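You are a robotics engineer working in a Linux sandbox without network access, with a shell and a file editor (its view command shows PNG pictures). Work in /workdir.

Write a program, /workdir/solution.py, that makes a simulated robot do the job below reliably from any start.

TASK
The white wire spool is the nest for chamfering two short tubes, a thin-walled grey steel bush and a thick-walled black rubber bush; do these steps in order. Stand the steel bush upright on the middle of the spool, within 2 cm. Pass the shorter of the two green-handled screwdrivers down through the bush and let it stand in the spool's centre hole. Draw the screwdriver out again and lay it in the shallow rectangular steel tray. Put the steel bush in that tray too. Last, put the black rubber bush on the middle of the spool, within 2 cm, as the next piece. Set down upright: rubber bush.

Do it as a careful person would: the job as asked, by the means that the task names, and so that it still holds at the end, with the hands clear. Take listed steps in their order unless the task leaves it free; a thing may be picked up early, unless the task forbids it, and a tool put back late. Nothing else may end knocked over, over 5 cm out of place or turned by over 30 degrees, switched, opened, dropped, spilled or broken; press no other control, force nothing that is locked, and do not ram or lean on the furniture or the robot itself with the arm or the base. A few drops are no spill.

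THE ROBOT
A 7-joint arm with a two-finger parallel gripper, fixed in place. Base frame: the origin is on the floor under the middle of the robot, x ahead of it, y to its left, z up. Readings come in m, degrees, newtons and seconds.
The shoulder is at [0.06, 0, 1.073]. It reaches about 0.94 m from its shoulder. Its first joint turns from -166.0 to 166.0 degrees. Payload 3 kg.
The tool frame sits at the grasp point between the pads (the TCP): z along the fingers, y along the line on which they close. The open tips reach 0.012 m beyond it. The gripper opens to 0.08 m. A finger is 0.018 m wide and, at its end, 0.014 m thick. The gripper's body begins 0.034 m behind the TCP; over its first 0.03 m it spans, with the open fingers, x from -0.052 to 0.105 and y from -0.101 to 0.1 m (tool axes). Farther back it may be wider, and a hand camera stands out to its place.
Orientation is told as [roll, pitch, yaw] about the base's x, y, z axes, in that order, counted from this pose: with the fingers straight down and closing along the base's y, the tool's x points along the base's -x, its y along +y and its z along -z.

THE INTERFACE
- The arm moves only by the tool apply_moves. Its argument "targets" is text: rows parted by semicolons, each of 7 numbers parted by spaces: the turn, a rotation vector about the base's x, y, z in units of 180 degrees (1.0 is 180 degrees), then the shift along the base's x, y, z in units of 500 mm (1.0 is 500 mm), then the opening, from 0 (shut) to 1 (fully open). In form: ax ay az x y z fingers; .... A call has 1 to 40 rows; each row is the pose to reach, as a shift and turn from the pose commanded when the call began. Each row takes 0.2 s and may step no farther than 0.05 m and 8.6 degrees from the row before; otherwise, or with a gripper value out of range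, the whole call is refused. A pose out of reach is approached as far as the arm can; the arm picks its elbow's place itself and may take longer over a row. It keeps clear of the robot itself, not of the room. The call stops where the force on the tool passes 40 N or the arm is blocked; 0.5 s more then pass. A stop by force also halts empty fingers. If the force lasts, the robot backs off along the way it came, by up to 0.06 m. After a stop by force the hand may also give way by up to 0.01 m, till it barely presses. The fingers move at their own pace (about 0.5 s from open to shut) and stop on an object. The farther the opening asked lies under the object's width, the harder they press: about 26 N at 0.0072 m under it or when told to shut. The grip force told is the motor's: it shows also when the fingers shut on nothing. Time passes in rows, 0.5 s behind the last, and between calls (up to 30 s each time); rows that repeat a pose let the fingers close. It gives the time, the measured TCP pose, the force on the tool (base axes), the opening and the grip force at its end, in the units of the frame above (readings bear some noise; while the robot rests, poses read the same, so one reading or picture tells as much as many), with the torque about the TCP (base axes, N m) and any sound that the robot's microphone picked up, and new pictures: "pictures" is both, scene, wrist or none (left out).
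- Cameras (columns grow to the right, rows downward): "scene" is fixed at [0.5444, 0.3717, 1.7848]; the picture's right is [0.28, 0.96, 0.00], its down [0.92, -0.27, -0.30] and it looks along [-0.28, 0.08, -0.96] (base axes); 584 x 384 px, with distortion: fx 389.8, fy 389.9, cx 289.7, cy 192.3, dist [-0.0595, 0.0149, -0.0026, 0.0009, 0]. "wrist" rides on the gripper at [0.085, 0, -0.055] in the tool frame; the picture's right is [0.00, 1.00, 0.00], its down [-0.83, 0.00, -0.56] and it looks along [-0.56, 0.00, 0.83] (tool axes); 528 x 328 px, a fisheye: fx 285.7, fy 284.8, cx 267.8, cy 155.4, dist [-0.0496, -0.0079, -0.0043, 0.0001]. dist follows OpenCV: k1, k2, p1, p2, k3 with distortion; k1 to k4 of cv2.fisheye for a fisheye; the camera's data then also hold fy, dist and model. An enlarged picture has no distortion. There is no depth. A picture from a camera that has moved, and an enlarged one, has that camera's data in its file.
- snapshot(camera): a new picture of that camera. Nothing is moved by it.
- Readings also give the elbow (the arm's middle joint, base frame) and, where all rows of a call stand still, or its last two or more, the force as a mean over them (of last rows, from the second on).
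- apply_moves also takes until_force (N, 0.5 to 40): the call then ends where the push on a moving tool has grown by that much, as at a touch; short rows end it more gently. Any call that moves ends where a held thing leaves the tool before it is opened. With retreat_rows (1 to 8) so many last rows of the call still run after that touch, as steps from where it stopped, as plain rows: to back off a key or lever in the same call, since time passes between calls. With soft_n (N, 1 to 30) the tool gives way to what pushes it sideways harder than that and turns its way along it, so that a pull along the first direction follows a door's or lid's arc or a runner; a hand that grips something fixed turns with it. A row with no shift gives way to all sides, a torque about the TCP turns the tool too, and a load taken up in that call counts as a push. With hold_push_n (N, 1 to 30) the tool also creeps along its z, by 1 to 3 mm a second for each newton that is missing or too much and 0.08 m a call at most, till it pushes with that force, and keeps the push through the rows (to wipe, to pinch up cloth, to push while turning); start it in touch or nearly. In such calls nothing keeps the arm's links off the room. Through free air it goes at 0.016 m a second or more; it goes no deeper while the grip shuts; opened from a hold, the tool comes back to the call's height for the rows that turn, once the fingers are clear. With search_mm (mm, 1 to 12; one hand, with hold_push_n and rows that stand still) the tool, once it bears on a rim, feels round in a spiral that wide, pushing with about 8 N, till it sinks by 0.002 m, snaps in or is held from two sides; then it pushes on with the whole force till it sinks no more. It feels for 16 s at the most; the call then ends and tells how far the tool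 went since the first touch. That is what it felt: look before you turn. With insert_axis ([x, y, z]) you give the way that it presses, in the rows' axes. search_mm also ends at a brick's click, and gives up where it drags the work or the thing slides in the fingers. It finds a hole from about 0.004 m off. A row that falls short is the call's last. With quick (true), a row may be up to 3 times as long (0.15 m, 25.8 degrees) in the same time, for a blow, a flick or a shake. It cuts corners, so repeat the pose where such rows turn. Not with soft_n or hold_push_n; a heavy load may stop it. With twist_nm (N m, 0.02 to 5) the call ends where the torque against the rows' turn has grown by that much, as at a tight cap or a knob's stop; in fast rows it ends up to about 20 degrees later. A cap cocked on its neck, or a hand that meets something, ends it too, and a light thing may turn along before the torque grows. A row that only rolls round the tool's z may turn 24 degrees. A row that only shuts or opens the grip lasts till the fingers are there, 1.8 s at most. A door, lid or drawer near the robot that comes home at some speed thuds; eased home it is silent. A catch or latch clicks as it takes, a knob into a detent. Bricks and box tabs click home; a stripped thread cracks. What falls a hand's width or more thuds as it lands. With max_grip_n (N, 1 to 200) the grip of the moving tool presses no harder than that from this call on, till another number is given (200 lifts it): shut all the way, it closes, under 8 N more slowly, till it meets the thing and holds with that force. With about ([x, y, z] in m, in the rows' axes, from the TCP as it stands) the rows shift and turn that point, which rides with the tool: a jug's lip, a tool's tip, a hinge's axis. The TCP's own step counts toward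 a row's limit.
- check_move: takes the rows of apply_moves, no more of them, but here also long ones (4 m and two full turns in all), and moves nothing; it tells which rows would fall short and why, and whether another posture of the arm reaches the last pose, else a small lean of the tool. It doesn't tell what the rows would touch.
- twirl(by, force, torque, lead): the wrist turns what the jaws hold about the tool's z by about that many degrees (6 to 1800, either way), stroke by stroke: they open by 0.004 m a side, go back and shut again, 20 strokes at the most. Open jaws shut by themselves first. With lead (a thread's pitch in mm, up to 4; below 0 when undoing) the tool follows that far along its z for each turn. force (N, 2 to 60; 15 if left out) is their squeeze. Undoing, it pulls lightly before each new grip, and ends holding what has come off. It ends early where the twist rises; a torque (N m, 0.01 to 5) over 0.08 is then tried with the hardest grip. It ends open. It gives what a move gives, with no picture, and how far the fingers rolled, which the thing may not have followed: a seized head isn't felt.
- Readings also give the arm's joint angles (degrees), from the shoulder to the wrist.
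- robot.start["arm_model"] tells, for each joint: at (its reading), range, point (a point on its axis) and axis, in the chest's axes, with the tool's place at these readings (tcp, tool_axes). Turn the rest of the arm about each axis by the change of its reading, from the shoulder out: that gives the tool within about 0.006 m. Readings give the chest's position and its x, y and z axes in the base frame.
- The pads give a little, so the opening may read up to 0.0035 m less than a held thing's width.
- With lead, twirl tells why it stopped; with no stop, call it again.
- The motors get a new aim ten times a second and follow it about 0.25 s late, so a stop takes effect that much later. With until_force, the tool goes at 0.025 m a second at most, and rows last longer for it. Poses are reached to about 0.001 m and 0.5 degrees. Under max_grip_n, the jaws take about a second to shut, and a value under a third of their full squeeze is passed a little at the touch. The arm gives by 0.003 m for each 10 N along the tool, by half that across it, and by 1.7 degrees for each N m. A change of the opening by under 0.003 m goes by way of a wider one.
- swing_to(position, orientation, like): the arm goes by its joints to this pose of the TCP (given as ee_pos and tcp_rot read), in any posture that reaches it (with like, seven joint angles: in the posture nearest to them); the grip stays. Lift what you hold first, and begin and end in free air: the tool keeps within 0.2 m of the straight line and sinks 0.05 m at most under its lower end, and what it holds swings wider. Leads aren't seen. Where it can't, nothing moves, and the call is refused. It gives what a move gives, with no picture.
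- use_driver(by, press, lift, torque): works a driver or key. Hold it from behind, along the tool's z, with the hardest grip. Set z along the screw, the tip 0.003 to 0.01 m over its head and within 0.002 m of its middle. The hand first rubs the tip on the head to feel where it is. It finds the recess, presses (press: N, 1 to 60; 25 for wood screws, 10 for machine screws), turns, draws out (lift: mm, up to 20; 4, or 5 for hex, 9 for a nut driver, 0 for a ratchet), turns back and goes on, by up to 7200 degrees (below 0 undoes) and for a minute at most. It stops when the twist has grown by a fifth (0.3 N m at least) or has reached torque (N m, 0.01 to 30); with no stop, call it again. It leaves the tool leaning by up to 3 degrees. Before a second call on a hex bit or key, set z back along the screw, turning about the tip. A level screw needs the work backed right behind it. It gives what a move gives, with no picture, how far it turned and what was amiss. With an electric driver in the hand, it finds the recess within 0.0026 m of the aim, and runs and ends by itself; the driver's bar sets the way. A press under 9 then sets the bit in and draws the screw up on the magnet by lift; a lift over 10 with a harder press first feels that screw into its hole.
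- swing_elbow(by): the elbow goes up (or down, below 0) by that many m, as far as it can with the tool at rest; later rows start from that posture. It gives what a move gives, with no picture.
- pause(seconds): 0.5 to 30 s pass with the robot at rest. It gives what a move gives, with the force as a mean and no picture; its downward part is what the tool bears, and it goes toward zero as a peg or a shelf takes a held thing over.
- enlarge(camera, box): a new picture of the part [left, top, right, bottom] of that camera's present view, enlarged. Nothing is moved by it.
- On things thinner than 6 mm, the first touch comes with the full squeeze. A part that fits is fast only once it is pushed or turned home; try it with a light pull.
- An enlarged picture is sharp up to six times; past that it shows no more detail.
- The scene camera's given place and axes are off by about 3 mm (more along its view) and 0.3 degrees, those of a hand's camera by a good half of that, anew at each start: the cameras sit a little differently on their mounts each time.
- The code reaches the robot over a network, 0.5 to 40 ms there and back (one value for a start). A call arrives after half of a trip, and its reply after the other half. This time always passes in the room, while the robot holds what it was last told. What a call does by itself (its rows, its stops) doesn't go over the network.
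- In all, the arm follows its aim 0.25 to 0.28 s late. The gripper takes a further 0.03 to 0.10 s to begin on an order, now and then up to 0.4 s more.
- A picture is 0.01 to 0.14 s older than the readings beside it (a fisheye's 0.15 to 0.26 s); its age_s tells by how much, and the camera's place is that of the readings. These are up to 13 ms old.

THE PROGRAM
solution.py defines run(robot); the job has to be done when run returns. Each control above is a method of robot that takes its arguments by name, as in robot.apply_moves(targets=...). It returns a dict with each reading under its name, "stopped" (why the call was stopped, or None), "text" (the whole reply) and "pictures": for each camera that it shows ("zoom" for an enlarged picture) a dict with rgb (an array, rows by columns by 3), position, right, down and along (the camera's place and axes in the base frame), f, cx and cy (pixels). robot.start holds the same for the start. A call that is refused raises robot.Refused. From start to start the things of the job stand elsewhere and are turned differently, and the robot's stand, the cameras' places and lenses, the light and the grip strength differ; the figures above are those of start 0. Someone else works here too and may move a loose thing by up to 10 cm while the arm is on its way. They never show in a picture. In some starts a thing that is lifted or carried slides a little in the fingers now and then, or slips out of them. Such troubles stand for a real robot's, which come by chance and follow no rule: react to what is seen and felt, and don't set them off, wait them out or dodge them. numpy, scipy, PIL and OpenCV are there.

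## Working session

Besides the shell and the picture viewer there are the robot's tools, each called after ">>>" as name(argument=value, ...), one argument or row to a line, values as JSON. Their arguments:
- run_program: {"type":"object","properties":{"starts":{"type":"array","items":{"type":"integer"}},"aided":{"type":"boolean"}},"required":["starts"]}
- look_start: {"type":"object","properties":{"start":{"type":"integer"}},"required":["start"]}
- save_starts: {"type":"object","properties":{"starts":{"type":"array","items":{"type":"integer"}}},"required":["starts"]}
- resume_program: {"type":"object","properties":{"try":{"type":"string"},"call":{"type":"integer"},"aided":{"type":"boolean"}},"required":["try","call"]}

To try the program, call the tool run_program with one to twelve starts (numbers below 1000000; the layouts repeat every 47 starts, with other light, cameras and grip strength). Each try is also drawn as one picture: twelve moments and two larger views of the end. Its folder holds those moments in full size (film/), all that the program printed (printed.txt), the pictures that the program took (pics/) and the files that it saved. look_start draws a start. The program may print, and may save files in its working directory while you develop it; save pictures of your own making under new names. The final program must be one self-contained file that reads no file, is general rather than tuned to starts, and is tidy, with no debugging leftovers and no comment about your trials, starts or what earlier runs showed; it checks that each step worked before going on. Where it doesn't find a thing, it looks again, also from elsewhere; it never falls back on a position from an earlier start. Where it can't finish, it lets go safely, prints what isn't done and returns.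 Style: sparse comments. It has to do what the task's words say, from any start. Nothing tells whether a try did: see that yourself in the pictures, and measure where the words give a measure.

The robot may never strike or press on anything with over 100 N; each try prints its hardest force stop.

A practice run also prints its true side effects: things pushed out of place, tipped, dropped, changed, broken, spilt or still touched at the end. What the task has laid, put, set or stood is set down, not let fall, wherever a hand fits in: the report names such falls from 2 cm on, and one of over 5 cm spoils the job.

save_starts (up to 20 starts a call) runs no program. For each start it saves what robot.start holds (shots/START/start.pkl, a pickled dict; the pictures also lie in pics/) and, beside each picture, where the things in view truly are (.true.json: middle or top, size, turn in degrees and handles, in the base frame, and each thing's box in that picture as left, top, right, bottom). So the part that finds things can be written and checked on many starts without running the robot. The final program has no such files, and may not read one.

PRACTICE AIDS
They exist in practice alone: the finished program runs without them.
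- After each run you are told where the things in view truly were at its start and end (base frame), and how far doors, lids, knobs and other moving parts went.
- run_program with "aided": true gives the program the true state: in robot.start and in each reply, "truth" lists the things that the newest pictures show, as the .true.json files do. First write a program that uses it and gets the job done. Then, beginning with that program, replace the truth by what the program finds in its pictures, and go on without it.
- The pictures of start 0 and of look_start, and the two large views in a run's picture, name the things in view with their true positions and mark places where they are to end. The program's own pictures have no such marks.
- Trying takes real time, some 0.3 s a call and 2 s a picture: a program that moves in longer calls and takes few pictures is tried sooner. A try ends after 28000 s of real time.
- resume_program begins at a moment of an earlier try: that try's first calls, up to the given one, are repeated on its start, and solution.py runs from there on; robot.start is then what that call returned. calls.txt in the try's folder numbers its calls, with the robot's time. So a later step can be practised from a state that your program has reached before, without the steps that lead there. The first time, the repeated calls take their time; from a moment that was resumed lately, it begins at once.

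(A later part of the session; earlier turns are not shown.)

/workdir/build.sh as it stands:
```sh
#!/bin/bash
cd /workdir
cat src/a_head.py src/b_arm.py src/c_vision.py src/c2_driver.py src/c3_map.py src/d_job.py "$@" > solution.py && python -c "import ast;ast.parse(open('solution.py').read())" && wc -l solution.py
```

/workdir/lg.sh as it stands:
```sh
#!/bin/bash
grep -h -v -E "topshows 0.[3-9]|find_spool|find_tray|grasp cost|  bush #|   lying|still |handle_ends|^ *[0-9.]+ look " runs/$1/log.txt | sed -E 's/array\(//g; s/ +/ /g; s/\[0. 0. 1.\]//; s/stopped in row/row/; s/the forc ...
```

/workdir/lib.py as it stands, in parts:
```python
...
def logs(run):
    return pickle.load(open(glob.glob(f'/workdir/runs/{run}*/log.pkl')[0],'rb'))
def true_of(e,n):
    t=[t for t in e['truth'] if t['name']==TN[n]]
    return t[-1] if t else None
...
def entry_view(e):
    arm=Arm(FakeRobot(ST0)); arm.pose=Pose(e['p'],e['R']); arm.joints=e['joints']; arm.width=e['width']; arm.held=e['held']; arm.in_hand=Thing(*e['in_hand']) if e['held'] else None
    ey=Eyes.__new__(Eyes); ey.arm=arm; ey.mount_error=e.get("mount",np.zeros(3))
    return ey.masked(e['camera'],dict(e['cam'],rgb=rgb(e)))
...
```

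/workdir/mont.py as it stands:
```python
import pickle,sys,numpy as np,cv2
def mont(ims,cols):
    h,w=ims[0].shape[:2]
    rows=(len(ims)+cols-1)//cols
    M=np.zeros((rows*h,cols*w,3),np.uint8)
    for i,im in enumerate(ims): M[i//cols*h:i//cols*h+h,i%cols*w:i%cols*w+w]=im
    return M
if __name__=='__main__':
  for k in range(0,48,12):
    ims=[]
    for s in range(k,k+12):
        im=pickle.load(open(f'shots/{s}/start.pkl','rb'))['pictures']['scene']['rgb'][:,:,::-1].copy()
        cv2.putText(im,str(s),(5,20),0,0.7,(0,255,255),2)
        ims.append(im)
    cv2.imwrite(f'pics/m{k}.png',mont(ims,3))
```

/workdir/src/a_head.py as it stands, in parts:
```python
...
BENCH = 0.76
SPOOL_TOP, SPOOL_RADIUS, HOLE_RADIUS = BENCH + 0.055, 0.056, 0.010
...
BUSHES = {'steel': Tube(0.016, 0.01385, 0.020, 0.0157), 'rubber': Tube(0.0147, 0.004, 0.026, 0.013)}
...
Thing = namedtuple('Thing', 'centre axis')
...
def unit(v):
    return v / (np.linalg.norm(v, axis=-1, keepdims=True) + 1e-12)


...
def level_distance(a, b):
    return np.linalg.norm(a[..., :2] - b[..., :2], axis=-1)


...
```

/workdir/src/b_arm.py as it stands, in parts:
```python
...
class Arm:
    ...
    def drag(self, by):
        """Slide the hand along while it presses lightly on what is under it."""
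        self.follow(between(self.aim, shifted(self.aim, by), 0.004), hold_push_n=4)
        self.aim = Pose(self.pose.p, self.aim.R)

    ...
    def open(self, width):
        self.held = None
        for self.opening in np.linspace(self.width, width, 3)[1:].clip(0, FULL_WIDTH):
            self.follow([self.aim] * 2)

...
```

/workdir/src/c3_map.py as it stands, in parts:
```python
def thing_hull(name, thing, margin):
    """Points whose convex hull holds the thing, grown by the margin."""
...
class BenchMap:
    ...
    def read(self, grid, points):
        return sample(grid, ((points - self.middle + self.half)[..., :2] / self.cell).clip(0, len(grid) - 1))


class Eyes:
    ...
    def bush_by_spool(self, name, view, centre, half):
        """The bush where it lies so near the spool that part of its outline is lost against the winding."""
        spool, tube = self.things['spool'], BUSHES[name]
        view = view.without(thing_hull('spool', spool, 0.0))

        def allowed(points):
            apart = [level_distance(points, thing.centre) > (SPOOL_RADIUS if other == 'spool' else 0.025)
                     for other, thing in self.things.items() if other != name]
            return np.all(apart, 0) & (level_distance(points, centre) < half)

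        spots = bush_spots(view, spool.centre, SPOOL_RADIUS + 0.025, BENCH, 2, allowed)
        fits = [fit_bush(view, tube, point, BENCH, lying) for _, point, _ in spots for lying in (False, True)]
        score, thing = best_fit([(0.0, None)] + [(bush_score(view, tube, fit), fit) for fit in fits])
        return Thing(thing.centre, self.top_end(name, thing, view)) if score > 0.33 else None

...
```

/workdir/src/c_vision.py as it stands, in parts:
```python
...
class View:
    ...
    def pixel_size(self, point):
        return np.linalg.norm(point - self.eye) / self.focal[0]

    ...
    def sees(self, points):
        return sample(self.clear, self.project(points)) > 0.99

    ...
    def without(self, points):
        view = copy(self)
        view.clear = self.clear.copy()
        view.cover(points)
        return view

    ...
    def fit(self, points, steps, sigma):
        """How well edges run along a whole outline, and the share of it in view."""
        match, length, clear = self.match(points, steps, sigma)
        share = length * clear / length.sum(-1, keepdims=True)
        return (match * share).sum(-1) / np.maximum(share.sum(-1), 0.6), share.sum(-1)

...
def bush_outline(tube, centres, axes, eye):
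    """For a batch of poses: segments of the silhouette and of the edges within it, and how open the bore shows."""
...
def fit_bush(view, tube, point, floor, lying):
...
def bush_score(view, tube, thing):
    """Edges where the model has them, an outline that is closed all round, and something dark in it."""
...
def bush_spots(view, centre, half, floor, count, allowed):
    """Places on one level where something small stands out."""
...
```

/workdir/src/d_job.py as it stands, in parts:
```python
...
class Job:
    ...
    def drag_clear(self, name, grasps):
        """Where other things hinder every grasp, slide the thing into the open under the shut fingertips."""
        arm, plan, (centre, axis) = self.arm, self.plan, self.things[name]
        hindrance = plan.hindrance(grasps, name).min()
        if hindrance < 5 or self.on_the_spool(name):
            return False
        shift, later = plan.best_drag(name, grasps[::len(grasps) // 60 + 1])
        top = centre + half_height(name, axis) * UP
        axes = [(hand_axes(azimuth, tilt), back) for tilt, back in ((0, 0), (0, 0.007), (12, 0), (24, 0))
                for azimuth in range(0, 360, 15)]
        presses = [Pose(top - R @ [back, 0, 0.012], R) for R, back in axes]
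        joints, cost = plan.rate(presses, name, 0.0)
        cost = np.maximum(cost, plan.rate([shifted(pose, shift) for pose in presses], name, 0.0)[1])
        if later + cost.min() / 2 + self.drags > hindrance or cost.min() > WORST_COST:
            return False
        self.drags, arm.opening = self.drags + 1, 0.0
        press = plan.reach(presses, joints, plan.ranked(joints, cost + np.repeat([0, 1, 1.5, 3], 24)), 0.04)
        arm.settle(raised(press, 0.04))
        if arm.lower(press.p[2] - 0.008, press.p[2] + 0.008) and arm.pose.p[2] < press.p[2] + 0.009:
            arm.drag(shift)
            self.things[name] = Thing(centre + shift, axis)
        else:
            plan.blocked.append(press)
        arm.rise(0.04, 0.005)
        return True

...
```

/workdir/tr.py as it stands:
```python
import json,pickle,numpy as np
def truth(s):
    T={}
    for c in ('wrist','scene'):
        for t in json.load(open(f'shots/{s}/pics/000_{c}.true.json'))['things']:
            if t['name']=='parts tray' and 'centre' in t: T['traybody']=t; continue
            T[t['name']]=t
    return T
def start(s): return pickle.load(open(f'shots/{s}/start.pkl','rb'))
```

```bash
cd /workdir && cat > t49.py <<'E'
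from lib import *
def by_spool(view,name,spool,margin=0.0):
    view=view.without(thing_hull('spool',spool,margin))
    tube=BUSHES[name]; out=[]
    for value,point,_ in bush_spots(view,spool.centre,SPOOL_RADIUS+0.025,BENCH,2,lambda p:level_distance(p,spool.centre)>SPOOL_RADIUS):
        for lying in (False,True):
            th=fit_bush(view,tube,point,BENCH,lying)
            sig=0.0005/view.pixel_size(point)
            sil=bush_outline(tube,th.centre[None],th.axis[None],view.eye)[0]
            m,seen=[x[0] for x in view.fit(*sil,sig)]
            out.append((bush_score(view,tube,th),th,m,seen))
    return max(out,key=lambda f:f[0]) if out else (0,None,0,0)
for run in ('028_start34','027_start34'):
  L=logs(run); n=0
  for i,e in enumerate(L):
    t=true_of(e,'rubber')
    if e['zoom'] or e['camera']!='wrist' or not t or 'spool' not in e['things'] or abs(t['tilt']-98)>5: continue
    v=entry_view(e); spool=Thing(*e['things']['spool']); c=np.array(t['centre'])
    if level_distance(c,Thing(*e['things'].get('rubber',(np.zeros(3),0))).centre)>.02 or not v.sees(c) or i<(150 if '028' in run else 95): continue
    n+=1
    if n>22: break
    s,th,m,seen=by_spool(v,'rubber',spool)
    sight=unit(c-v.eye); out=unit((c-spool.centre)*[1,1,0])
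    print(run[:3],i,'%.2f sil %.2f seen %.2f'%(s,m,seen),th and ('d %.0f'%(1e3*level_distance(th.centre,c)),th.axis.round(2)),'px %.2f'%(1e3*v.pixel_size(c)),'sight out %.2f z %.2f'%(sight@out,sight[2]))
E
python t49.py
```

```text
028 150 0.37 sil 0.63 seen 0.63 ('d 2', array([-0.16,  0.99,  0.  ])) px 0.75 sight out -0.07 z -0.98
028 151 0.31 sil 0.61 seen 0.55 ('d 2', array([0.99, 0.14, 0.  ])) px 0.67 sight out -0.33 z -0.88
028 159 0.29 sil 0.56 seen 0.55 ('d 2', array([-0.17,  0.98,  0.  ])) px 0.66 sight out -0.39 z -0.89
028 167 0.26 sil 0.47 seen 0.60 ('d 4', array([-0.28,  0.96,  0.  ])) px 1.05 sight out -0.34 z -0.88
028 207 0.14 sil 0.37 seen 0.60 ('d 125', array([1.  , 0.03, 0.  ])) px 1.68 sight out 0.60 z -0.61
028 214 0.37 sil 0.67 seen 0.58 ('d 2', array([0.96, 0.29, 0.  ])) px 1.12 sight out 0.18 z -0.95
028 222 0.34 sil 0.65 seen 0.55 ('d 3', array([0.97, 0.24, 0.  ])) px 0.66 sight out -0.33 z -0.88
027 100 0.24 sil 0.49 seen 0.58 ('d 1', array([-0.21,  0.98,  0.  ])) px 0.66 sight out -0.41 z -0.88
027 108 0.35 sil 0.66 seen 0.55 ('d 2', array([0.99, 0.14, 0.  ])) px 1.04 sight out -0.35 z -0.88
027 123 0.34 sil 0.59 seen 0.76 ('d 1', array([0.98, 0.17, 0.  ])) px 0.59 sight out 0.05 z -1.00
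027 129 0.31 sil 0.57 seen 0.73 ('d 1', array([1.  , 0.03, 0.  ])) px 0.59 sight out 0.08 z -1.00
027 141 0.34 sil 0.60 seen 0.71 ('d 1', array([0.99, 0.1 , 0.  ])) px 0.59 sight out 0.07 z -1.00
027 160 0.22 sil 0.42 seen 0.46 ('d 1', array([1.  , 0.07, 0.  ])) px 0.43 sight out -0.83 z -0.55
027 161 0.52 sil 0.80 seen 0.68 ('d 0', array([1.  , 0.07, 0.  ])) px 0.74 sight out -0.11 z -0.99
027 162 0.28 sil 0.45 seen 0.59 ('d 1', array([0.99, 0.1 , 0.  ])) px 0.66 sight out -0.46 z -0.88
027 170 0.41 sil 0.75 seen 0.59 ('d 2', array([1.  , 0.03, 0.  ])) px 0.67 sight out -0.26 z -0.88
027 178 0.49 sil 0.76 seen 0.69 ('d 2', array([1.  , 0.09, 0.  ])) px 0.59 sight out -0.06 z -1.00
027 179 0.28 sil 0.54 seen 0.41 ('d 1', array([0.99, 0.1 , 0.  ])) px 0.86 sight out 0.34 z -0.94
027 180 0.31 sil 0.62 seen 0.51 ('d 2', array([0.99, 0.1 , 0.  ])) px 0.66 sight out -0.44 z -0.88
027 188 0.42 sil 0.74 seen 0.59 ('d 2', array([1.  , 0.05, 0.  ])) px 0.66 sight out -0.24 z -0.88
027 196 0.47 sil 0.72 seen 0.69 ('d 1', array([1.  , 0.07, 0.  ])) px 0.60 sight out -0.05 z -1.00
027 203 0.30 sil 0.55 seen 0.66 ('d 1', array([-0.1 ,  0.99,  0.  ])) px 0.59 sight out -0.08 z -0.99
027 209 0.51 sil 0.78 seen 0.69 ('d 1', array([1.  , 0.09, 0.  ])) px 0.60 sight out -0.10 z -0.99
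027 215 0.39 sil 0.67 seen 0.69 ('d 1', array([1.  , 0.07, 0.  ])) px 0.60 sight out 0.08 z -1.00
027 216 0.29 sil 0.56 seen 0.41 ('d 1', array([1.  , 0.03, 0.  ])) px 0.86 sight out 0.33 z -0.94
027 217 0.32 sil 0.63 seen 0.56 ('d 3', array([0.99, 0.1 , 0.  ])) px 0.67 sight out -0.46 z -0.88
027 225 0.41 sil 0.71 seen 0.61 ('d 3', array([1.  , 0.03, 0.  ])) px 0.67 sight out -0.25 z -0.88
027 233 0.47 sil 0.73 seen 0.71 ('d 1', array([1.  , 0.07, 0.  ])) px 0.60 sight out -0.05 z -1.00
027 240 0.44 sil 0.70 seen 0.78 ('d 1', array([1.  , 0.09, 0.  ])) px 0.59 sight out 0.06 z -1.00
```

```bash
cd /workdir && python - <<'E'
def rep(a,b):
    global s
    assert s.count(a)==1,a
    s=s.replace(a,b)
p='src/d_job.py'; s=open(p).read()
rep('''            arm.drag(shift)
            self.things[name] = Thing(centre + shift, axis)
''','''            arm.drag(shift)
''')
open(p,'w').write(s)
p='src/c3_map.py'; s=open(p).read()
rep("view)) if score > 0.33 else None","view)) if score > 0.29 else None")
open(p,'w').write(s)
E
./build.sh src/t_log.py
```

```text
1952 solution.py
```

>>> run_program(
  starts=[305,313,34,295,297,285,292,299,288,6,30,11],
  aided=true,
)

```text
start 305: the program ran to its end; ended at 298 s after 219 calls; force stops 0; side effects: none; picture: runs/029_start305/film.png
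truly, at the start (base frame, m): steel bush middle [0.247, 0.513, 0.77], turned -57.0 degrees; winding wire spool middle [0.079, 0.629, 0.787], turned -171.0 degrees; short screwdriver middle [-0.003, 0.747, 0.77], turned -160.0 degrees; parts tray top [0.429, 0.661, 0.764], turned 173.0 degrees; hard rubber bush middle [0.332, 0.395, 0.773], turned -105.0 degrees
truly, at the end (base frame, m): steel bush middle [0.423, 0.62, 0.774], turned 42.0 degrees; winding wire spool middle [0.079, 0.629, 0.787], turned -171.0 degrees; short screwdriver middle [0.436, 0.666, 0.774], turned -6.0 degrees; parts tray top [0.429, 0.661, 0.764], turned 173.0 degrees; hard rubber bush middle [0.078, 0.631, 0.828], turned -58.0 degrees; parts tray middle [0.429, 0.661, 0.772], turned 173.0 degrees; slot insulating paper middle [0.609, 0.734, 0.76], its own corners [[0.652, 0.756, 0.76], [0.579, 0.771, 0.76], [0.567, 0.712, 0.76], [0.64, 0.697, 0.76]], 100% lying open; plastic tub middle [0.643, 0.488, 0.803], turned 135.0 degrees; winding wire middle [0.162, 0.71, 0.776]; finned motor housing middle [0.585, 0.888, 0.827], turned 135.0 degrees; leather wallet middle [0.7, 0.683, 0.774], turned 121.0 degrees; thin screwdriver middle [0.385, 0.917, 0.766], turned -98.0 degrees; hexagonal pot middle [0.338, 0.996, 0.78], turned 141.0 degrees
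truly, parts that move: combination pliers handle turns from 0 (shut) to 32 (open) degrees: 0 at the start, 0 to 0 on the way, 0 at the end; tare key slides from 0 (shut) to 2 (open) mm: -0 at the start, -0 to -0 on the way, -0 at the end

start 313: the program ran to its end; ended at 242 s after 178 calls; force stops 0; side effects: none; picture: runs/029_start313/film.png
truly, at the start (base frame, m): steel bush middle [0.122, 0.781, 0.77], turned -16.0 degrees; winding wire spool middle [0.431, 0.437, 0.788], turned 170.0 degrees; short screwdriver middle [0.067, 0.612, 0.77], turned 171.0 degrees; parts tray top [0.403, 0.7, 0.764], turned -45.0 degrees; hard rubber bush middle [0.591, 0.386, 0.773], turned 54.0 degrees
truly, at the end (base frame, m): steel bush middle [0.405, 0.647, 0.774], turned -150.0 degrees; winding wire spool middle [0.431, 0.437, 0.788], turned 170.0 degrees; short screwdriver middle [0.406, 0.699, 0.774], turned -20.0 degrees; parts tray top [0.403, 0.7, 0.764], turned -45.0 degrees; hard rubber bush middle [0.43, 0.438, 0.829], turned 83.0 degrees; parts tray middle [0.403, 0.7, 0.772], turned -45.0 degrees; winding wire middle [0.469, 0.495, 0.768]; thin screwdriver middle [0.456, 0.917, 0.766], turned -98.0 degrees; slot insulating paper middle [0.68, 0.734, 0.76], its own corners [[0.723, 0.756, 0.76], [0.65, 0.771, 0.76], [0.637, 0.712, 0.76], [0.711, 0.697, 0.76]], 100% lying open; finned motor housing middle [0.655, 0.888, 0.827], turned 135.0 degrees; hexagonal pot middle [0.409, 0.996, 0.78], turned 141.0 degrees; plastic tub middle [0.714, 0.488, 0.803], turned 135.0 degrees; grey fan top cover middle [0.167, 0.976, 0.833], turned 175.0 degrees; combination pliers handle middle [0.291, 1.009, 0.767], turned to 0.0 degrees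 (shut 0.0, open 32.0); grey fan stator middle [0.167, 0.976, 0.853], turned 175.0 degrees; leather wallet middle [0.771, 0.683, 0.774], turned 121.0 degrees
truly, parts that move: combination pliers handle turns from 0 (shut) to 32 (open) degrees: 0 at the start, 0 to 0 on the way, 0 at the end; tare key slides from 0 (shut) to 2 (open) mm: -0 at the start, -0 to -0 on the way, -0 at the end

start 34: the program ran to its end; ended at 373 s after 294 calls; force stops 0; side effects: none; picture: runs/029_start34/film.png
truly, at the start (base frame, m): steel bush middle [0.351, 0.59, 0.77], turned 18.0 degrees; winding wire spool middle [0.214, 0.573, 0.787], turned -49.0 degrees; short screwdriver middle [0.263, 0.798, 0.77], turned 30.0 degrees; parts tray top [0.575, 0.596, 0.764], turned -126.0 degrees; hard rubber bush middle [0.678, 0.329, 0.773], turned 163.0 degrees
truly, at the end (base frame, m): steel bush middle [0.583, 0.548, 0.774], turned 56.0 degrees; winding wire spool middle [0.214, 0.573, 0.787], turned -49.0 degrees; short screwdriver middle [0.572, 0.6, 0.774], turned 29.0 degrees; parts tray top [0.575, 0.596, 0.764], turned -126.0 degrees; hard rubber bush middle [0.211, 0.574, 0.828], turned -166.0 degrees; parts tray middle [0.575, 0.596, 0.772], turned -126.0 degrees; plastic tub middle [0.75, 0.523, 0.803], turned 135.0 degrees; slot insulating paper middle [0.716, 0.769, 0.76], its own corners [[0.758, 0.791, 0.76], [0.685, 0.806, 0.76], [0.673, 0.748, 0.76], [0.746, 0.732, 0.76]], 100% lying open; leather wallet middle [0.806, 0.718, 0.774], turned 121.0 degrees; finned motor housing middle [0.691, 0.924, 0.827], turned 135.0 degrees; rewound fan stator middle [0.955, 0.389, 0.837], turned -155.0 degrees
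truly, parts that move: combination pliers handle turns from 0 (shut) to 32 (open) degrees: 0 at the start, 0 to 0 on the way, 0 at the end; tare key slides from 0 (shut) to 2 (open) mm: -0 at the start, -0 to -0 on the way, -0 at the end
the steel bush slipped out of the fingers; trying again
the short screwdriver slipped out of the fingers; trying again
the screwdriver did not go through the bush into the hole; trying again
the rubber bush slipped out of the fingers; trying again

start 295: the program ran to its end; ended at 324 s after 250 calls; force stops 0; side effects: none; picture: runs/029_start295/film.png
truly, at the start (base frame, m): steel bush middle [0.589, 0.284, 0.77], turned -113.0 degrees; winding wire spool middle [0.52, 0.089, 0.788], turned 54.0 degrees; short screwdriver middle [0.499, 0.358, 0.77], turned 173.0 degrees; parts tray top [0.864, 0.122, 0.764], turned 90.0 degrees; hard rubber bush middle [0.512, -0.122, 0.773], turned -125.0 degrees; winding wire middle [0.561, 0.063, 0.766]
truly, at the end (base frame, m): steel bush middle [0.866, 0.159, 0.774], turned 89.0 degrees; winding wire spool middle [0.52, 0.09, 0.788], turned 54.0 degrees; short screwdriver middle [0.868, 0.099, 0.774], turned -39.0 degrees; parts tray top [0.864, 0.122, 0.764], turned 90.0 degrees; hard rubber bush middle [0.523, 0.088, 0.829], turned -46.0 degrees; parts tray middle [0.864, 0.122, 0.772], turned 90.0 degrees; slot insulating paper middle [1.0, 0.038, 0.76], its own corners [[1.046, 0.023, 0.76], [1.005, 0.086, 0.76], [0.954, 0.053, 0.76], [0.995, -0.009, 0.76]], 100% lying open; finned motor housing middle [1.092, 0.165, 0.827], turned 90.0 degrees; plastic tub middle [0.85, -0.16, 0.803], turned 90.0 degrees; leather wallet middle [1.028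, -0.062, 0.774], turned 76.0 degrees; winding wire middle [0.561, 0.063, 0.766]; thin screwdriver middle [0.971, 0.326, 0.766], turned -143.0 degrees; hexagonal pot middle [0.993, 0.415, 0.78], turned 96.0 degrees
truly, parts that move: combination pliers handle turns from 0 (shut) to 32 (open) degrees: 0 at the start, 0 to 0 on the way, 0 at the end
the rubber bush slipped out of the fingers; trying again

start 297: the program ran to its end; ended at 408 s after 299 calls; force stops 0; side effects: none; picture: runs/029_start297/film.png
truly, at the start (base frame, m): steel bush middle [0.198, 0.754, 0.77], turned -63.0 degrees; winding wire spool middle [0.154, 0.602, 0.787], turned -143.0 degrees; short screwdriver middle [-0.008, 0.761, 0.77], turned -86.0 degrees; parts tray top [0.387, 0.699, 0.764], turned 113.0 degrees; hard rubber bush middle [0.313, 0.433, 0.773], turned -106.0 degrees
truly, at the end (base frame, m): steel bush middle [0.346, 0.713, 0.774], turned -144.0 degrees; winding wire spool middle [0.154, 0.602, 0.787], turned -143.0 degrees; short screwdriver middle [0.395, 0.698, 0.774], turned 88.0 degrees; parts tray top [0.387, 0.699, 0.764], turned 113.0 degrees; hard rubber bush middle [0.155, 0.601, 0.828], turned -92.0 degrees; parts tray middle [0.387, 0.699, 0.772], turned 113.0 degrees; winding wire middle [0.182, 0.707, 0.776]; thin screwdriver middle [0.421, 0.952, 0.766], turned -98.0 degrees; grey fan top cover middle [0.132, 1.011, 0.833], turned 175.0 degrees; grey fan stator middle [0.132, 1.011, 0.853], turned 175.0 degrees; hexagonal pot middle [0.373, 1.031, 0.78], turned 141.0 degrees; grey fan bottom cover middle [0.132, 1.011, 0.794], turned 175.0 degrees; combination pliers handle middle [0.256, 1.044, 0.767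], turned to 0.0 degrees (shut 0.0, open 32.0); combination pliers middle [0.238, 1.035, 0.767], turned -99.0 degrees; finned motor housing middle [0.62, 0.924, 0.827], turned 135.0 degrees; slot insulating paper middle [0.645, 0.769, 0.76], its own corners [[0.688, 0.791, 0.76], [0.614, 0.806, 0.76], [0.602, 0.748, 0.76], [0.675, 0.732, 0.76]], 100% lying open
truly, parts that move: combination pliers handle turns from 0 (shut) to 32 (open) degrees: 0 at the start, 0 to 0 on the way, 0 at the end; tare key slides from 0 (shut) to 2 (open) mm: -0 at the start, -0 to -0 on the way, -0 at the end
the short screwdriver slipped out of the fingers; trying again
the hand met something above the short screwdriver; trying again
the screwdriver did not go through the bush into the hole; trying again
the screwdriver did not go through the bush into the hole; trying again

start 285: the program ran to its end; ended at 336 s after 259 calls; force stops 0; side effects: none; picture: runs/029_start285/film.png
truly, at the start (base frame, m): steel bush middle [0.572, 0.555, 0.77], turned 160.0 degrees; winding wire spool middle [0.45, 0.02, 0.788], turned 64.0 degrees; short screwdriver middle [0.445, 0.489, 0.77], turned -23.0 degrees; parts tray top [0.774, 0.077, 0.764], turned -83.0 degrees; hard rubber bush middle [0.621, 0.048, 0.773], turned 1.0 degrees; winding wire middle [0.5, -0.015, 0.767]; parts tray middle [0.774, 0.077, 0.772], turned -83.0 degrees
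truly, at the end (base frame, m): steel bush middle [0.807, 0.112, 0.774], turned -112.0 degrees; winding wire spool middle [0.45, 0.02, 0.788], turned 64.0 degrees; short screwdriver middle [0.775, 0.072, 0.774], turned -58.0 degrees; parts tray top [0.774, 0.077, 0.764], turned -83.0 degrees; hard rubber bush middle [0.451, 0.021, 0.829], turned -1.0 degrees; parts tray middle [0.774, 0.077, 0.772], turned -83.0 degrees; slot insulating paper middle [0.95, 0.088, 0.76], its own corners [[0.996, 0.073, 0.76], [0.955, 0.136, 0.76], [0.904, 0.103, 0.76], [0.945, 0.04, 0.76]], 100% lying open; plastic tub middle [0.8, -0.11, 0.803], turned 90.0 degrees; finned motor housing middle [1.042, 0.215, 0.827], turned 90.0 degrees; leather wallet middle [0.978, -0.012, 0.774], turned 76.0 degrees; thin screwdriver middle [0.921, 0.376, 0.766], turned -143.0 degrees; winding wire middle [0.5, -0.015, 0.767]; burnt fan stator middle [1.06, -0.17, 0.837], turned 110.0 degrees; hexagonal pot middle [0.943, 0.465, 0.78], turned 96.0 degrees; burnt fan bottom cover middle [1.06, -0.17, 0.778], turned 110.0 degrees
truly, parts that move: combination pliers handle turns from 0 (shut) to 32 (open) degrees: 0 at the start, 0 to 0 on the way, 0 at the end; tare key slides from 0 (shut) to 2 (open) mm: -0 at the start, -0 to -0 on the way, -0 at the end
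the steel bush slipped out of the fingers; trying again
the short screwdriver slipped out of the fingers; trying again

start 292: the program ran to its end; ended at 351 s after 277 calls; force stops 0; side effects: none; picture: runs/029_start292/film.png
truly, at the start (base frame, m): steel bush middle [0.237, 0.689, 0.77], turned -155.0 degrees; winding wire spool middle [0.261, 0.518, 0.787], turned -56.0 degrees; short screwdriver middle [0.217, 0.759, 0.77], turned -128.0 degrees; parts tray top [0.566, 0.636, 0.764], turned 135.0 degrees; hard rubber bush middle [0.461, 0.499, 0.773], turned -7.0 degrees; winding wire middle [0.16, 0.55, 0.76]
truly, at the end (base frame, m): steel bush middle [0.59, 0.613, 0.774], turned -98.0 degrees; winding wire spool middle [0.261, 0.518, 0.787], turned -56.0 degrees; short screwdriver middle [0.548, 0.656, 0.774], turned 85.0 degrees; parts tray top [0.566, 0.636, 0.764], turned 135.0 degrees; hard rubber bush middle [0.26, 0.519, 0.828], turned 6.0 degrees; parts tray middle [0.566, 0.636, 0.772], turned 135.0 degrees; plastic tub middle [0.75, 0.523, 0.803], turned 135.0 degrees; slot insulating paper middle [0.716, 0.769, 0.76], its own corners [[0.758, 0.791, 0.76], [0.685, 0.806, 0.76], [0.673, 0.748, 0.76], [0.746, 0.732, 0.76]], 100% lying open; leather wallet middle [0.806, 0.718, 0.774], turned 121.0 degrees; finned motor housing middle [0.691, 0.924, 0.827], turned 135.0 degrees; thin screwdriver middle [0.491, 0.952, 0.766], turned -98.0 degrees; burnt fan stator middle [0.976, 0.665, 0.837], turned 155.0 degrees
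truly, parts that move: combination pliers handle turns from 0 (shut) to 32 (open) degrees: 0 at the start, 0 to 0 on the way, 0 at the end
the short screwdriver slipped out of the fingers; trying again
the rubber bush slipped out of the fingers; trying again

start 299: the program ran to its end; ended at 278 s after 204 calls; force stops 0; side effects: none; picture: runs/029_start299/film.png
truly, at the start (base frame, m): steel bush middle [0.057, 0.875, 0.77], turned 179.0 degrees; winding wire spool middle [0.326, 0.486, 0.787], turned -137.0 degrees; short screwdriver middle [0.026, 0.738, 0.77], turned 19.0 degrees; parts tray top [0.505, 0.723, 0.764], turned -3.0 degrees; hard rubber bush middle [0.559, 0.486, 0.773], turned 5.0 degrees; winding wire middle [0.344, 0.594, 0.776]
truly, at the end (base frame, m): steel bush middle [0.541, 0.68, 0.774], turned 51.0 degrees; winding wire spool middle [0.326, 0.486, 0.787], turned -137.0 degrees; short screwdriver middle [0.504, 0.724, 0.774], turned 22.0 degrees; parts tray top [0.505, 0.723, 0.764], turned -3.0 degrees; hard rubber bush middle [0.326, 0.487, 0.828], turned 20.0 degrees; parts tray middle [0.505, 0.723, 0.772], turned -3.0 degrees; winding wire middle [0.344, 0.594, 0.776]; plastic tub middle [0.714, 0.559, 0.803], turned 135.0 degrees; slot insulating paper middle [0.68, 0.805, 0.76], its own corners [[0.723, 0.826, 0.76], [0.65, 0.842, 0.76], [0.637, 0.783, 0.76], [0.711, 0.768, 0.76]], 100% lying open; leather wallet middle [0.771, 0.753, 0.774], turned 121.0 degrees; finned motor housing middle [0.655, 0.959, 0.827], turned 135.0 degrees; thin screwdriver middle [0.456, 0.988, 0.766], turned -98.0 degrees
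truly, parts that move: combination pliers handle turns from 0 (shut) to 32 (open) degrees: 0 at the start, 0 to 0 on the way, 0 at the end; tare key slides from 0 (shut) to 2 (open) mm: -0 at the start, -0 to -0 on the way, -0 at the end

start 288: the program ran to its end; ended at 282 s after 216 calls; force stops 0; side effects: none; picture: runs/029_start288/film.png
truly, at the start (base frame, m): steel bush middle [0.303, 0.552, 0.77], turned -35.0 degrees; winding wire spool middle [0.257, 0.445, 0.787], turned -168.0 degrees; short screwdriver middle [0.215, 0.607, 0.77], turned 78.0 degrees; parts tray top [0.539, 0.629, 0.764], turned 47.0 degrees; hard rubber bush middle [0.472, 0.22, 0.773], turned -156.0 degrees; winding wire middle [0.32, 0.529, 0.78]
truly, at the end (base frame, m): steel bush middle [0.551, 0.572, 0.774], turned -144.0 degrees; winding wire spool middle [0.257, 0.445, 0.787], turned -168.0 degrees; short screwdriver middle [0.536, 0.633, 0.774], turned 47.0 degrees; parts tray top [0.539, 0.629, 0.764], turned 47.0 degrees; hard rubber bush middle [0.257, 0.444, 0.828], turned -112.0 degrees; parts tray middle [0.539, 0.629, 0.772], turned 47.0 degrees; winding wire middle [0.294, 0.509, 0.831]; plastic tub middle [0.75, 0.453, 0.803], turned 135.0 degrees; slot insulating paper middle [0.716, 0.699, 0.76], its own corners [[0.758, 0.72, 0.76], [0.685, 0.736, 0.76], [0.673, 0.677, 0.76], [0.746, 0.662, 0.76]], 100% lying open; finned motor housing middle [0.691, 0.853, 0.827], turned 135.0 degrees; leather wallet middle [0.806, 0.647, 0.774], turned 121.0 degrees; thin screwdriver middle [0.491, 0.882, 0.766], turned -98.0 degrees; hexagonal pot middle [0.444, 0.96, 0.78], turned 141.0 degrees
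truly, parts that move: combination pliers handle turns from 0 (shut) to 32 (open) degrees: 0 at the start, 0 to 0 on the way, 0 at the end

start 6: the program ran to its end; ended at 289 s after 208 calls; force stops 0; side effects: none; picture: runs/029_start6/film.png
truly, at the start (base frame, m): steel bush middle [0.303, 0.552, 0.77], turned -35.0 degrees; winding wire spool middle [0.257, 0.445, 0.787], turned -168.0 degrees; short screwdriver middle [0.215, 0.607, 0.77], turned 78.0 degrees; parts tray top [0.539, 0.629, 0.764], turned 47.0 degrees; hard rubber bush middle [0.472, 0.22, 0.773], turned -156.0 degrees
truly, at the end (base frame, m): steel bush middle [0.542, 0.574, 0.774], turned -110.0 degrees; winding wire spool middle [0.257, 0.445, 0.787], turned -168.0 degrees; short screwdriver middle [0.543, 0.626, 0.774], turned 47.0 degrees; parts tray top [0.539, 0.629, 0.764], turned 47.0 degrees; hard rubber bush middle [0.258, 0.445, 0.828], turned -111.0 degrees; parts tray middle [0.539, 0.629, 0.772], turned 47.0 degrees; winding wire middle [0.314, 0.535, 0.776]; plastic tub middle [0.75, 0.453, 0.803], turned 135.0 degrees; slot insulating paper middle [0.716, 0.699, 0.76], its own corners [[0.758, 0.72, 0.76], [0.685, 0.736, 0.76], [0.673, 0.677, 0.76], [0.746, 0.662, 0.76]], 100% lying open; finned motor housing middle [0.691, 0.853, 0.827], turned 135.0 degrees; leather wallet middle [0.806, 0.647, 0.774], turned 121.0 degrees; thin screwdriver middle [0.491, 0.882, 0.766], turned -98.0 degrees; hexagonal pot middle [0.444, 0.96, 0.78], turned 141.0 degrees
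truly, parts that move: combination pliers handle turns from 0 (shut) to 32 (open) degrees: 0 at the start, 0 to 0 on the way, 0 at the end

start 30: the program ran to its end; ended at 445 s after 312 calls; force stops 0; side effects: none; picture: runs/029_start30/film.png
truly, at the start (base frame, m): steel bush middle [0.127, 0.54, 0.77], turned 161.0 degrees; winding wire spool middle [0.256, 0.475, 0.787], turned -90.0 degrees; short screwdriver middle [0.239, 0.679, 0.77], turned -135.0 degrees; parts tray top [0.547, 0.619, 0.764], turned -67.0 degrees; hard rubber bush middle [0.506, 0.253, 0.773], turned -114.0 degrees
truly, at the end (base frame, m): steel bush middle [0.566, 0.669, 0.774], turned -128.0 degrees; winding wire spool middle [0.256, 0.475, 0.787], turned -90.0 degrees; short screwdriver middle [0.556, 0.596, 0.774], turned -41.0 degrees; parts tray top [0.547, 0.619, 0.764], turned -67.0 degrees; hard rubber bush middle [0.251, 0.474, 0.828], turned -151.0 degrees; parts tray middle [0.547, 0.619, 0.772], turned -67.0 degrees; slot insulating paper middle [0.716, 0.699, 0.76], its own corners [[0.758, 0.72, 0.76], [0.685, 0.736, 0.76], [0.673, 0.677, 0.76], [0.746, 0.662, 0.76]], 100% lying open; plastic tub middle [0.75, 0.453, 0.803], turned 135.0 degrees; leather wallet middle [0.806, 0.647, 0.774], turned 121.0 degrees; finned motor housing middle [0.691, 0.853, 0.827], turned 135.0 degrees; winding wire middle [0.274, 0.615, 0.772]; thin screwdriver middle [0.491, 0.882, 0.766], turned -98.0 degrees; burnt fan stator middle [0.976, 0.594, 0.837], turned 155.0 degrees; burnt fan bottom cover middle [0.976, 0.594, 0.778], turned 155.0 degrees; hexagonal pot middle [0.444, 0.96, 0.78], turned 141.0 degrees
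truly, parts that move: combination pliers handle turns from 0 (shut) to 32 (open) degrees: 0 at the start, 0 to 0 on the way, 0 at the end
the steel bush slipped out of the fingers; trying again
the rubber bush slipped out of the fingers; trying again

start 11: the program ran to its end; ended at 275 s after 199 calls; force stops 0; side effects: none; picture: runs/029_start11/film.png
truly, at the start (base frame, m): steel bush middle [0.221, 0.626, 0.77], turned -25.0 degrees; winding wire spool middle [0.349, 0.416, 0.787], turned -43.0 degrees; short screwdriver middle [0.344, 0.563, 0.77], turned -36.0 degrees; parts tray top [0.428, 0.739, 0.764], turned 138.0 degrees; hard rubber bush middle [0.445, 0.474, 0.773], turned 101.0 degrees; winding wire middle [0.245, 0.426, 0.755]
truly, at the end (base frame, m): steel bush middle [0.479, 0.742, 0.774], turned 146.0 degrees; winding wire spool middle [0.349, 0.416, 0.787], turned -43.0 degrees; short screwdriver middle [0.408, 0.72, 0.774], turned 140.0 degrees; parts tray top [0.428, 0.739, 0.764], turned 138.0 degrees; parts tray middle [0.428, 0.739, 0.772], turned 138.0 degrees; slot insulating paper middle [0.716, 0.769, 0.76], its own corners [[0.758, 0.791, 0.76], [0.685, 0.806, 0.76], [0.673, 0.748, 0.76], [0.746, 0.732, 0.76]], 100% lying open; finned motor housing middle [0.691, 0.924, 0.827], turned 135.0 degrees; thin screwdriver middle [0.491, 0.952, 0.766], turned -98.0 degrees; plastic tub middle [0.75, 0.523, 0.803], turned 135.0 degrees; hexagonal pot middle [0.444, 1.031, 0.78], turned 141.0 degrees; leather wallet middle [0.806, 0.718, 0.774], turned 121.0 degrees; winding wire middle [0.245, 0.426, 0.755]; combination pliers handle middle [0.327, 1.044, 0.767], turned to 0.0 degrees (shut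 0.0, open 32.0); combination pliers middle [0.309, 1.035, 0.767], turned -99.0 degrees; grey fan top cover middle [0.202, 1.011, 0.833], turned 175.0 degrees; grey fan stator middle [0.202, 1.011, 0.853], turned 175.0 degrees
truly, parts that move: combination pliers handle turns from 0 (shut) to 32 (open) degrees: 0 at the start, 0 to 0 on the way, 0 at the end
the rubber bush slipped out of the fingers; trying again
```

```bash
cd /workdir; python chk.py 029; ./lg.sh 029_start11 | awk '/pick rubber/{f=1} f' | cut -c1-150 | head -60
```

```text
029_start6 steel off 1.0 tilt 0, tip z 0.759 | rubber off 1.0 tilt 0 steel tilt 0 | picks 5 drags 2 search 0 miss 0 CHECK 0
029_start11 steel off 2.8 tilt 0, tip z 0.759 | rubber off 2.2 tilt 0 steel tilt 0 | picks 6 drags 0 search 1 miss 0 CHECK 0
029_start30 steel off 1.0 tilt 0, tip z 0.759 | rubber off 5.1 tilt 0 steel tilt 0 | picks 8 drags 2 search 0 miss 3 CHECK 0
029_start34 steel off 1.4 tilt 0, tip z 0.759 | rubber off 3.2 tilt 0 steel tilt 0 | picks 8 drags 0 search 0 miss 1 CHECK 0
029_start285 steel off 0.0 tilt 1, tip z 0.759 | rubber off 1.4 tilt 1 steel tilt 0 | picks 7 drags 0 search 1 miss 1 CHECK 0
029_start288 steel off 0.0 tilt 0, tip z 0.759 | rubber off 1.0 tilt 0 steel tilt 0 | picks 5 drags 2 search 1 miss 0 CHECK 0
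029_start292 steel off 1.4 tilt 0, tip z 0.759 | rubber off 1.4 tilt 0 steel tilt 0 | picks 8 drags 0 search 0 miss 0 CHECK 0
029_start295 steel off 1.0 tilt 1, tip z 0.759 | rubber off 3.6 tilt 1 steel tilt 0 | picks 6 drags 0 search 1 miss 5 CHECK 0
029_start297 steel off 2.2 tilt 0, tip z 0.760 | rubber off 1.4 tilt 0 steel tilt 0 | picks 9 drags 0 search 0 miss 0 CHECK 0
029_start299 steel off 1.0 tilt 0, tip z 0.759 | rubber off 1.0 tilt 0 steel tilt 0 | picks 5 drags 0 search 1 miss 1 CHECK 1
029_start305 steel off 2.2 tilt 0, tip z 0.759 | rubber off 2.2 tilt 0 steel tilt 0 | picks 6 drags 0 search 0 miss 0 CHECK 0
029_start313 steel off 0.0 tilt 1, tip z 0.759 | rubber off 1.4 tilt 1 steel tilt 0 | picks 5 drags 0 search 0 miss 0 CHECK 0
 204.1 pick rubber on_spool (415s)
 207.8 find rubber #31 True [0.445 0.472 0.773]  [ 0. -1.9 0. ] tilt 0 [0.76, 0.786]
 210.8 find rubber #32 True [0.445 0.472 0.773]  [ 0.2 -1.5 0. ] tilt 0 [0.76, 0.786]
 215.8 lower False -0.1 mm above end
 217.4 grip 0.0294 [ 0.644 -0. 6.039] [-0.259 0. -0.966]
 219.4 STOP row 6: the held thing left the tool; th [0.4455, 0.471, 0.8189] [-0.5, 0.0, -0.5] 0.0001
 219.4 recover the rubber bush slipped out of the fingers (435s)
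 226.2 find rubber #34 True [0.445 0.471 0.773]  [-0.1 -1.2 0. ] tilt 0 [0.76, 0.786]
 229.2 find spool #35 True [0.349 0.416 0.815] [-0.2 0.1] tilt 0 [0.76, 0.815]
 229.2 pick rubber on_spool (448s)
 232.8 find rubber #37 True [0.445 0.471 0.773]  [-0.3 -1.4 0. ] tilt 0 [0.76, 0.786]
 236.1 find rubber #38 True [0.445 0.471 0.773]  [ 0.1 -0.6 0. ] tilt 0 [0.76, 0.786]
 241.9 lower False 0.5 mm above end
 243.4 grip 0.0292 [2.307 0. 5.491] [-0.257 -0. -0.966]
 245.2 put on_spool spool (471s)
 248.0 inhand rubber #39 w 0.0292 [2.307 0. 5.491] ang -104.9 toolerr ([-0.327, -0.281, -0.119]), 'tilt', 0, [0.864, 0.89])
 248.0 find spool #39 True [0.349 0.416 0.815] [-0.4 0.3] tilt 0 [0.76, 0.815]
 254.3 STOP row 10: force [0.3476, 0.4165, 0.8335] [-0.4, -0.7, 0.9] 0.0292
 254.3 lower True 11.6 mm above end
 254.3 let_go (488s)
 262.3 find spool #40 True [0.348 0.415 0.815] [-1. -0.7] tilt 0 [0.76, 0.815]
 262.3 find rubber #41 True [0.348 0.416 0.828]  [ 0.2 -1.7 0. ] tilt 0 [0.815, 0.841]
 266.0 find tray #42 True [0.431 0.735 0.785] [-0.75 0.66 0. ] [ 2.7 -4.5] tilt 0 [0.76, 0.785]
 268.4 find driver #43 True [0.437 0.693 0.774] [-0.76 0.65 0. ] [-0.2 -1.5 0. ] tilt 90 [0.764, 0.784]
 270.1 topshows 0.29
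 270.1 find steel #45 True [0.482 0.741 0.774]  [ 3. -1.2 0. ] tilt 0 [0.764, 0.784]
 270.1 leave (513s)
 274.9 end (520s)
```

View /workdir/runs/029_start11/film.png

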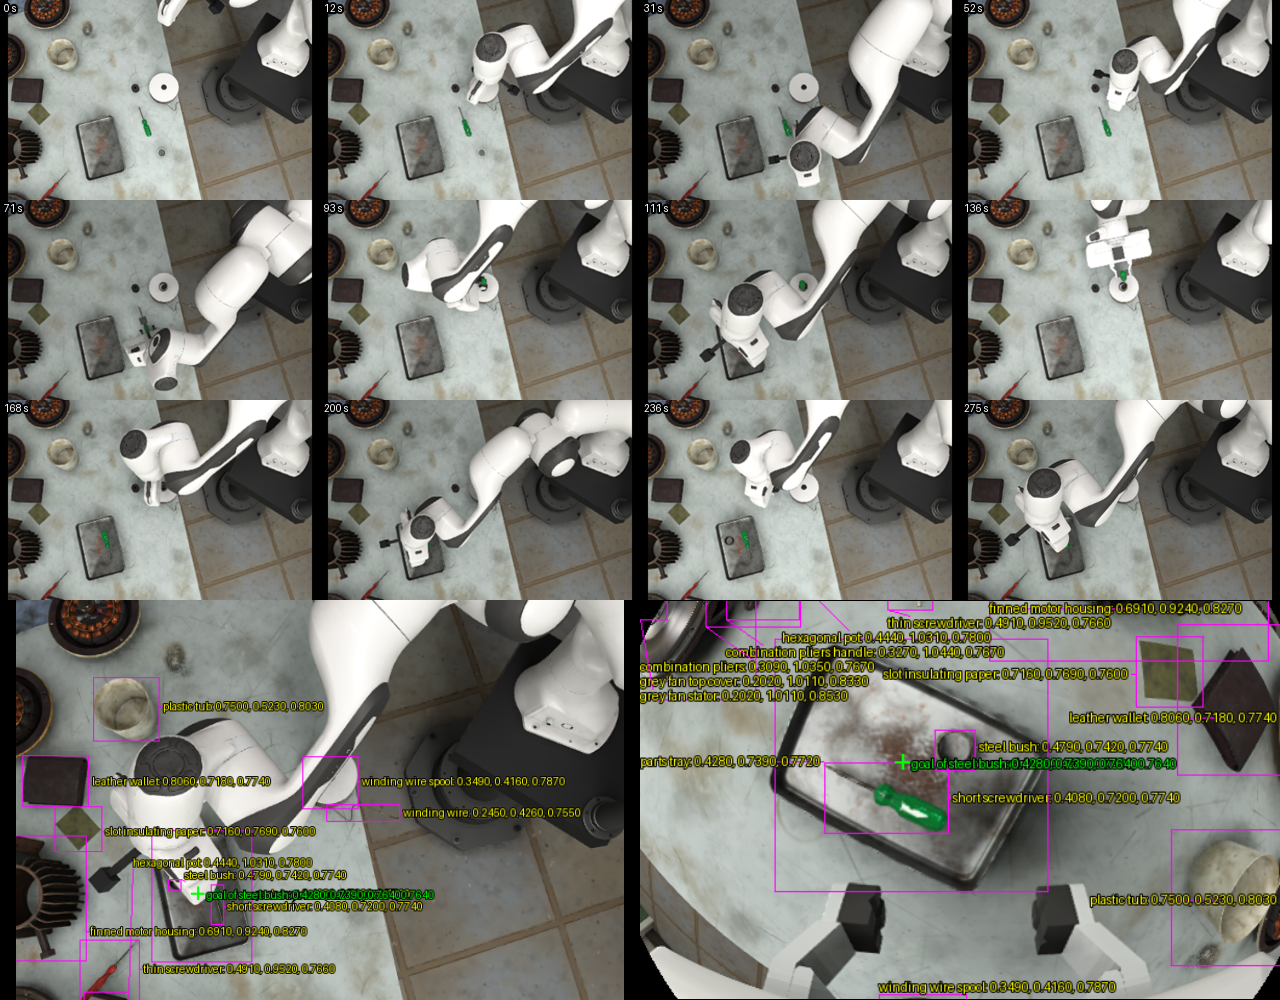

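```bash
cd /workdir && ./build.sh && cp solution.py old/final_030.py && rm -rf old/src_030 && cp -r src old/src_030 && awk 'length>120{print FILENAME": "FNR}' solution.py; python - <<'E'
import ast,re,collections
src=open('/workdir/solution.py').read(); t=ast.parse(src)
defs=[]
for n in ast.walk(t):
    if isinstance(n,(ast.FunctionDef,ast.ClassDef)): defs.append(n.name)
    if isinstance(n,ast.Name) and isinstance(n.ctx,ast.Store) and n.id.isupper(): defs.append(n.id)
    if isinstance(n,ast.Attribute) and isinstance(n.ctx,ast.Store): defs.append(n.attr)
    if isinstance(n,(ast.Import,ast.ImportFrom)): defs+= [a.asname or a.name for a in n.names]
words=collections.Counter(re.findall(r'\w+',src))
print('once only:',[d for d in set(defs) if words[d]<2])
for f in ast.walk(t):
    if isinstance(f,ast.FunctionDef):
        st={n.id for n in ast.walk(f) if isinstance(n,ast.Name) and isinstance(n.ctx,ast.Store)}|{a.arg for a in f.args.args}
        ld={n.id for n in ast.walk(f) if isinstance(n,ast.Name) and isinstance(n.ctx,ast.Load)}
        u=[x for x in st-ld if not x.startswith('_') and x!='self']
        if u: print('unused in',f.name,u)
E
grep -n '#' solution.py; grep -n -E 'truth|open\(|pickle|print\(' solution.py
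```

```text
1872 solution.py
once only: []
17:# The steel bush's wall is thicker at its foot than at its top.
20:# Along the screwdriver, from the middle of its grip toward its tip.
35:# Postures that fold the arm back over its shoulder, past the mast, and unfold it in front.
772:# The handle as a chain of spheres: place along the axis, radius.
1180:# Degrees by which the screwdriver is taken to have sagged in the fingers, attempt by attempt.
1464:    # Finding things
1534:    # Where a held thing may go: hand poses, and a cost for each
1603:    # Handling
1756:    # What is done and what is due
327:    def open(self, width):
337:            self.open(OPEN_WIDTH[name])
1699:        arm.open(OPEN_WIDTH[name])
1804:        print(f'{trouble}; trying again')
1815:            arm.open(OPEN_WIDTH[trouble.name])
1857:            arm.open(max(arm.width, 0.05))
1866:        print(f'Giving up: {error}.')
1869:        print('Not done: the job could not be begun.')
1872:            print(f'Not done: {step.words}.')
```

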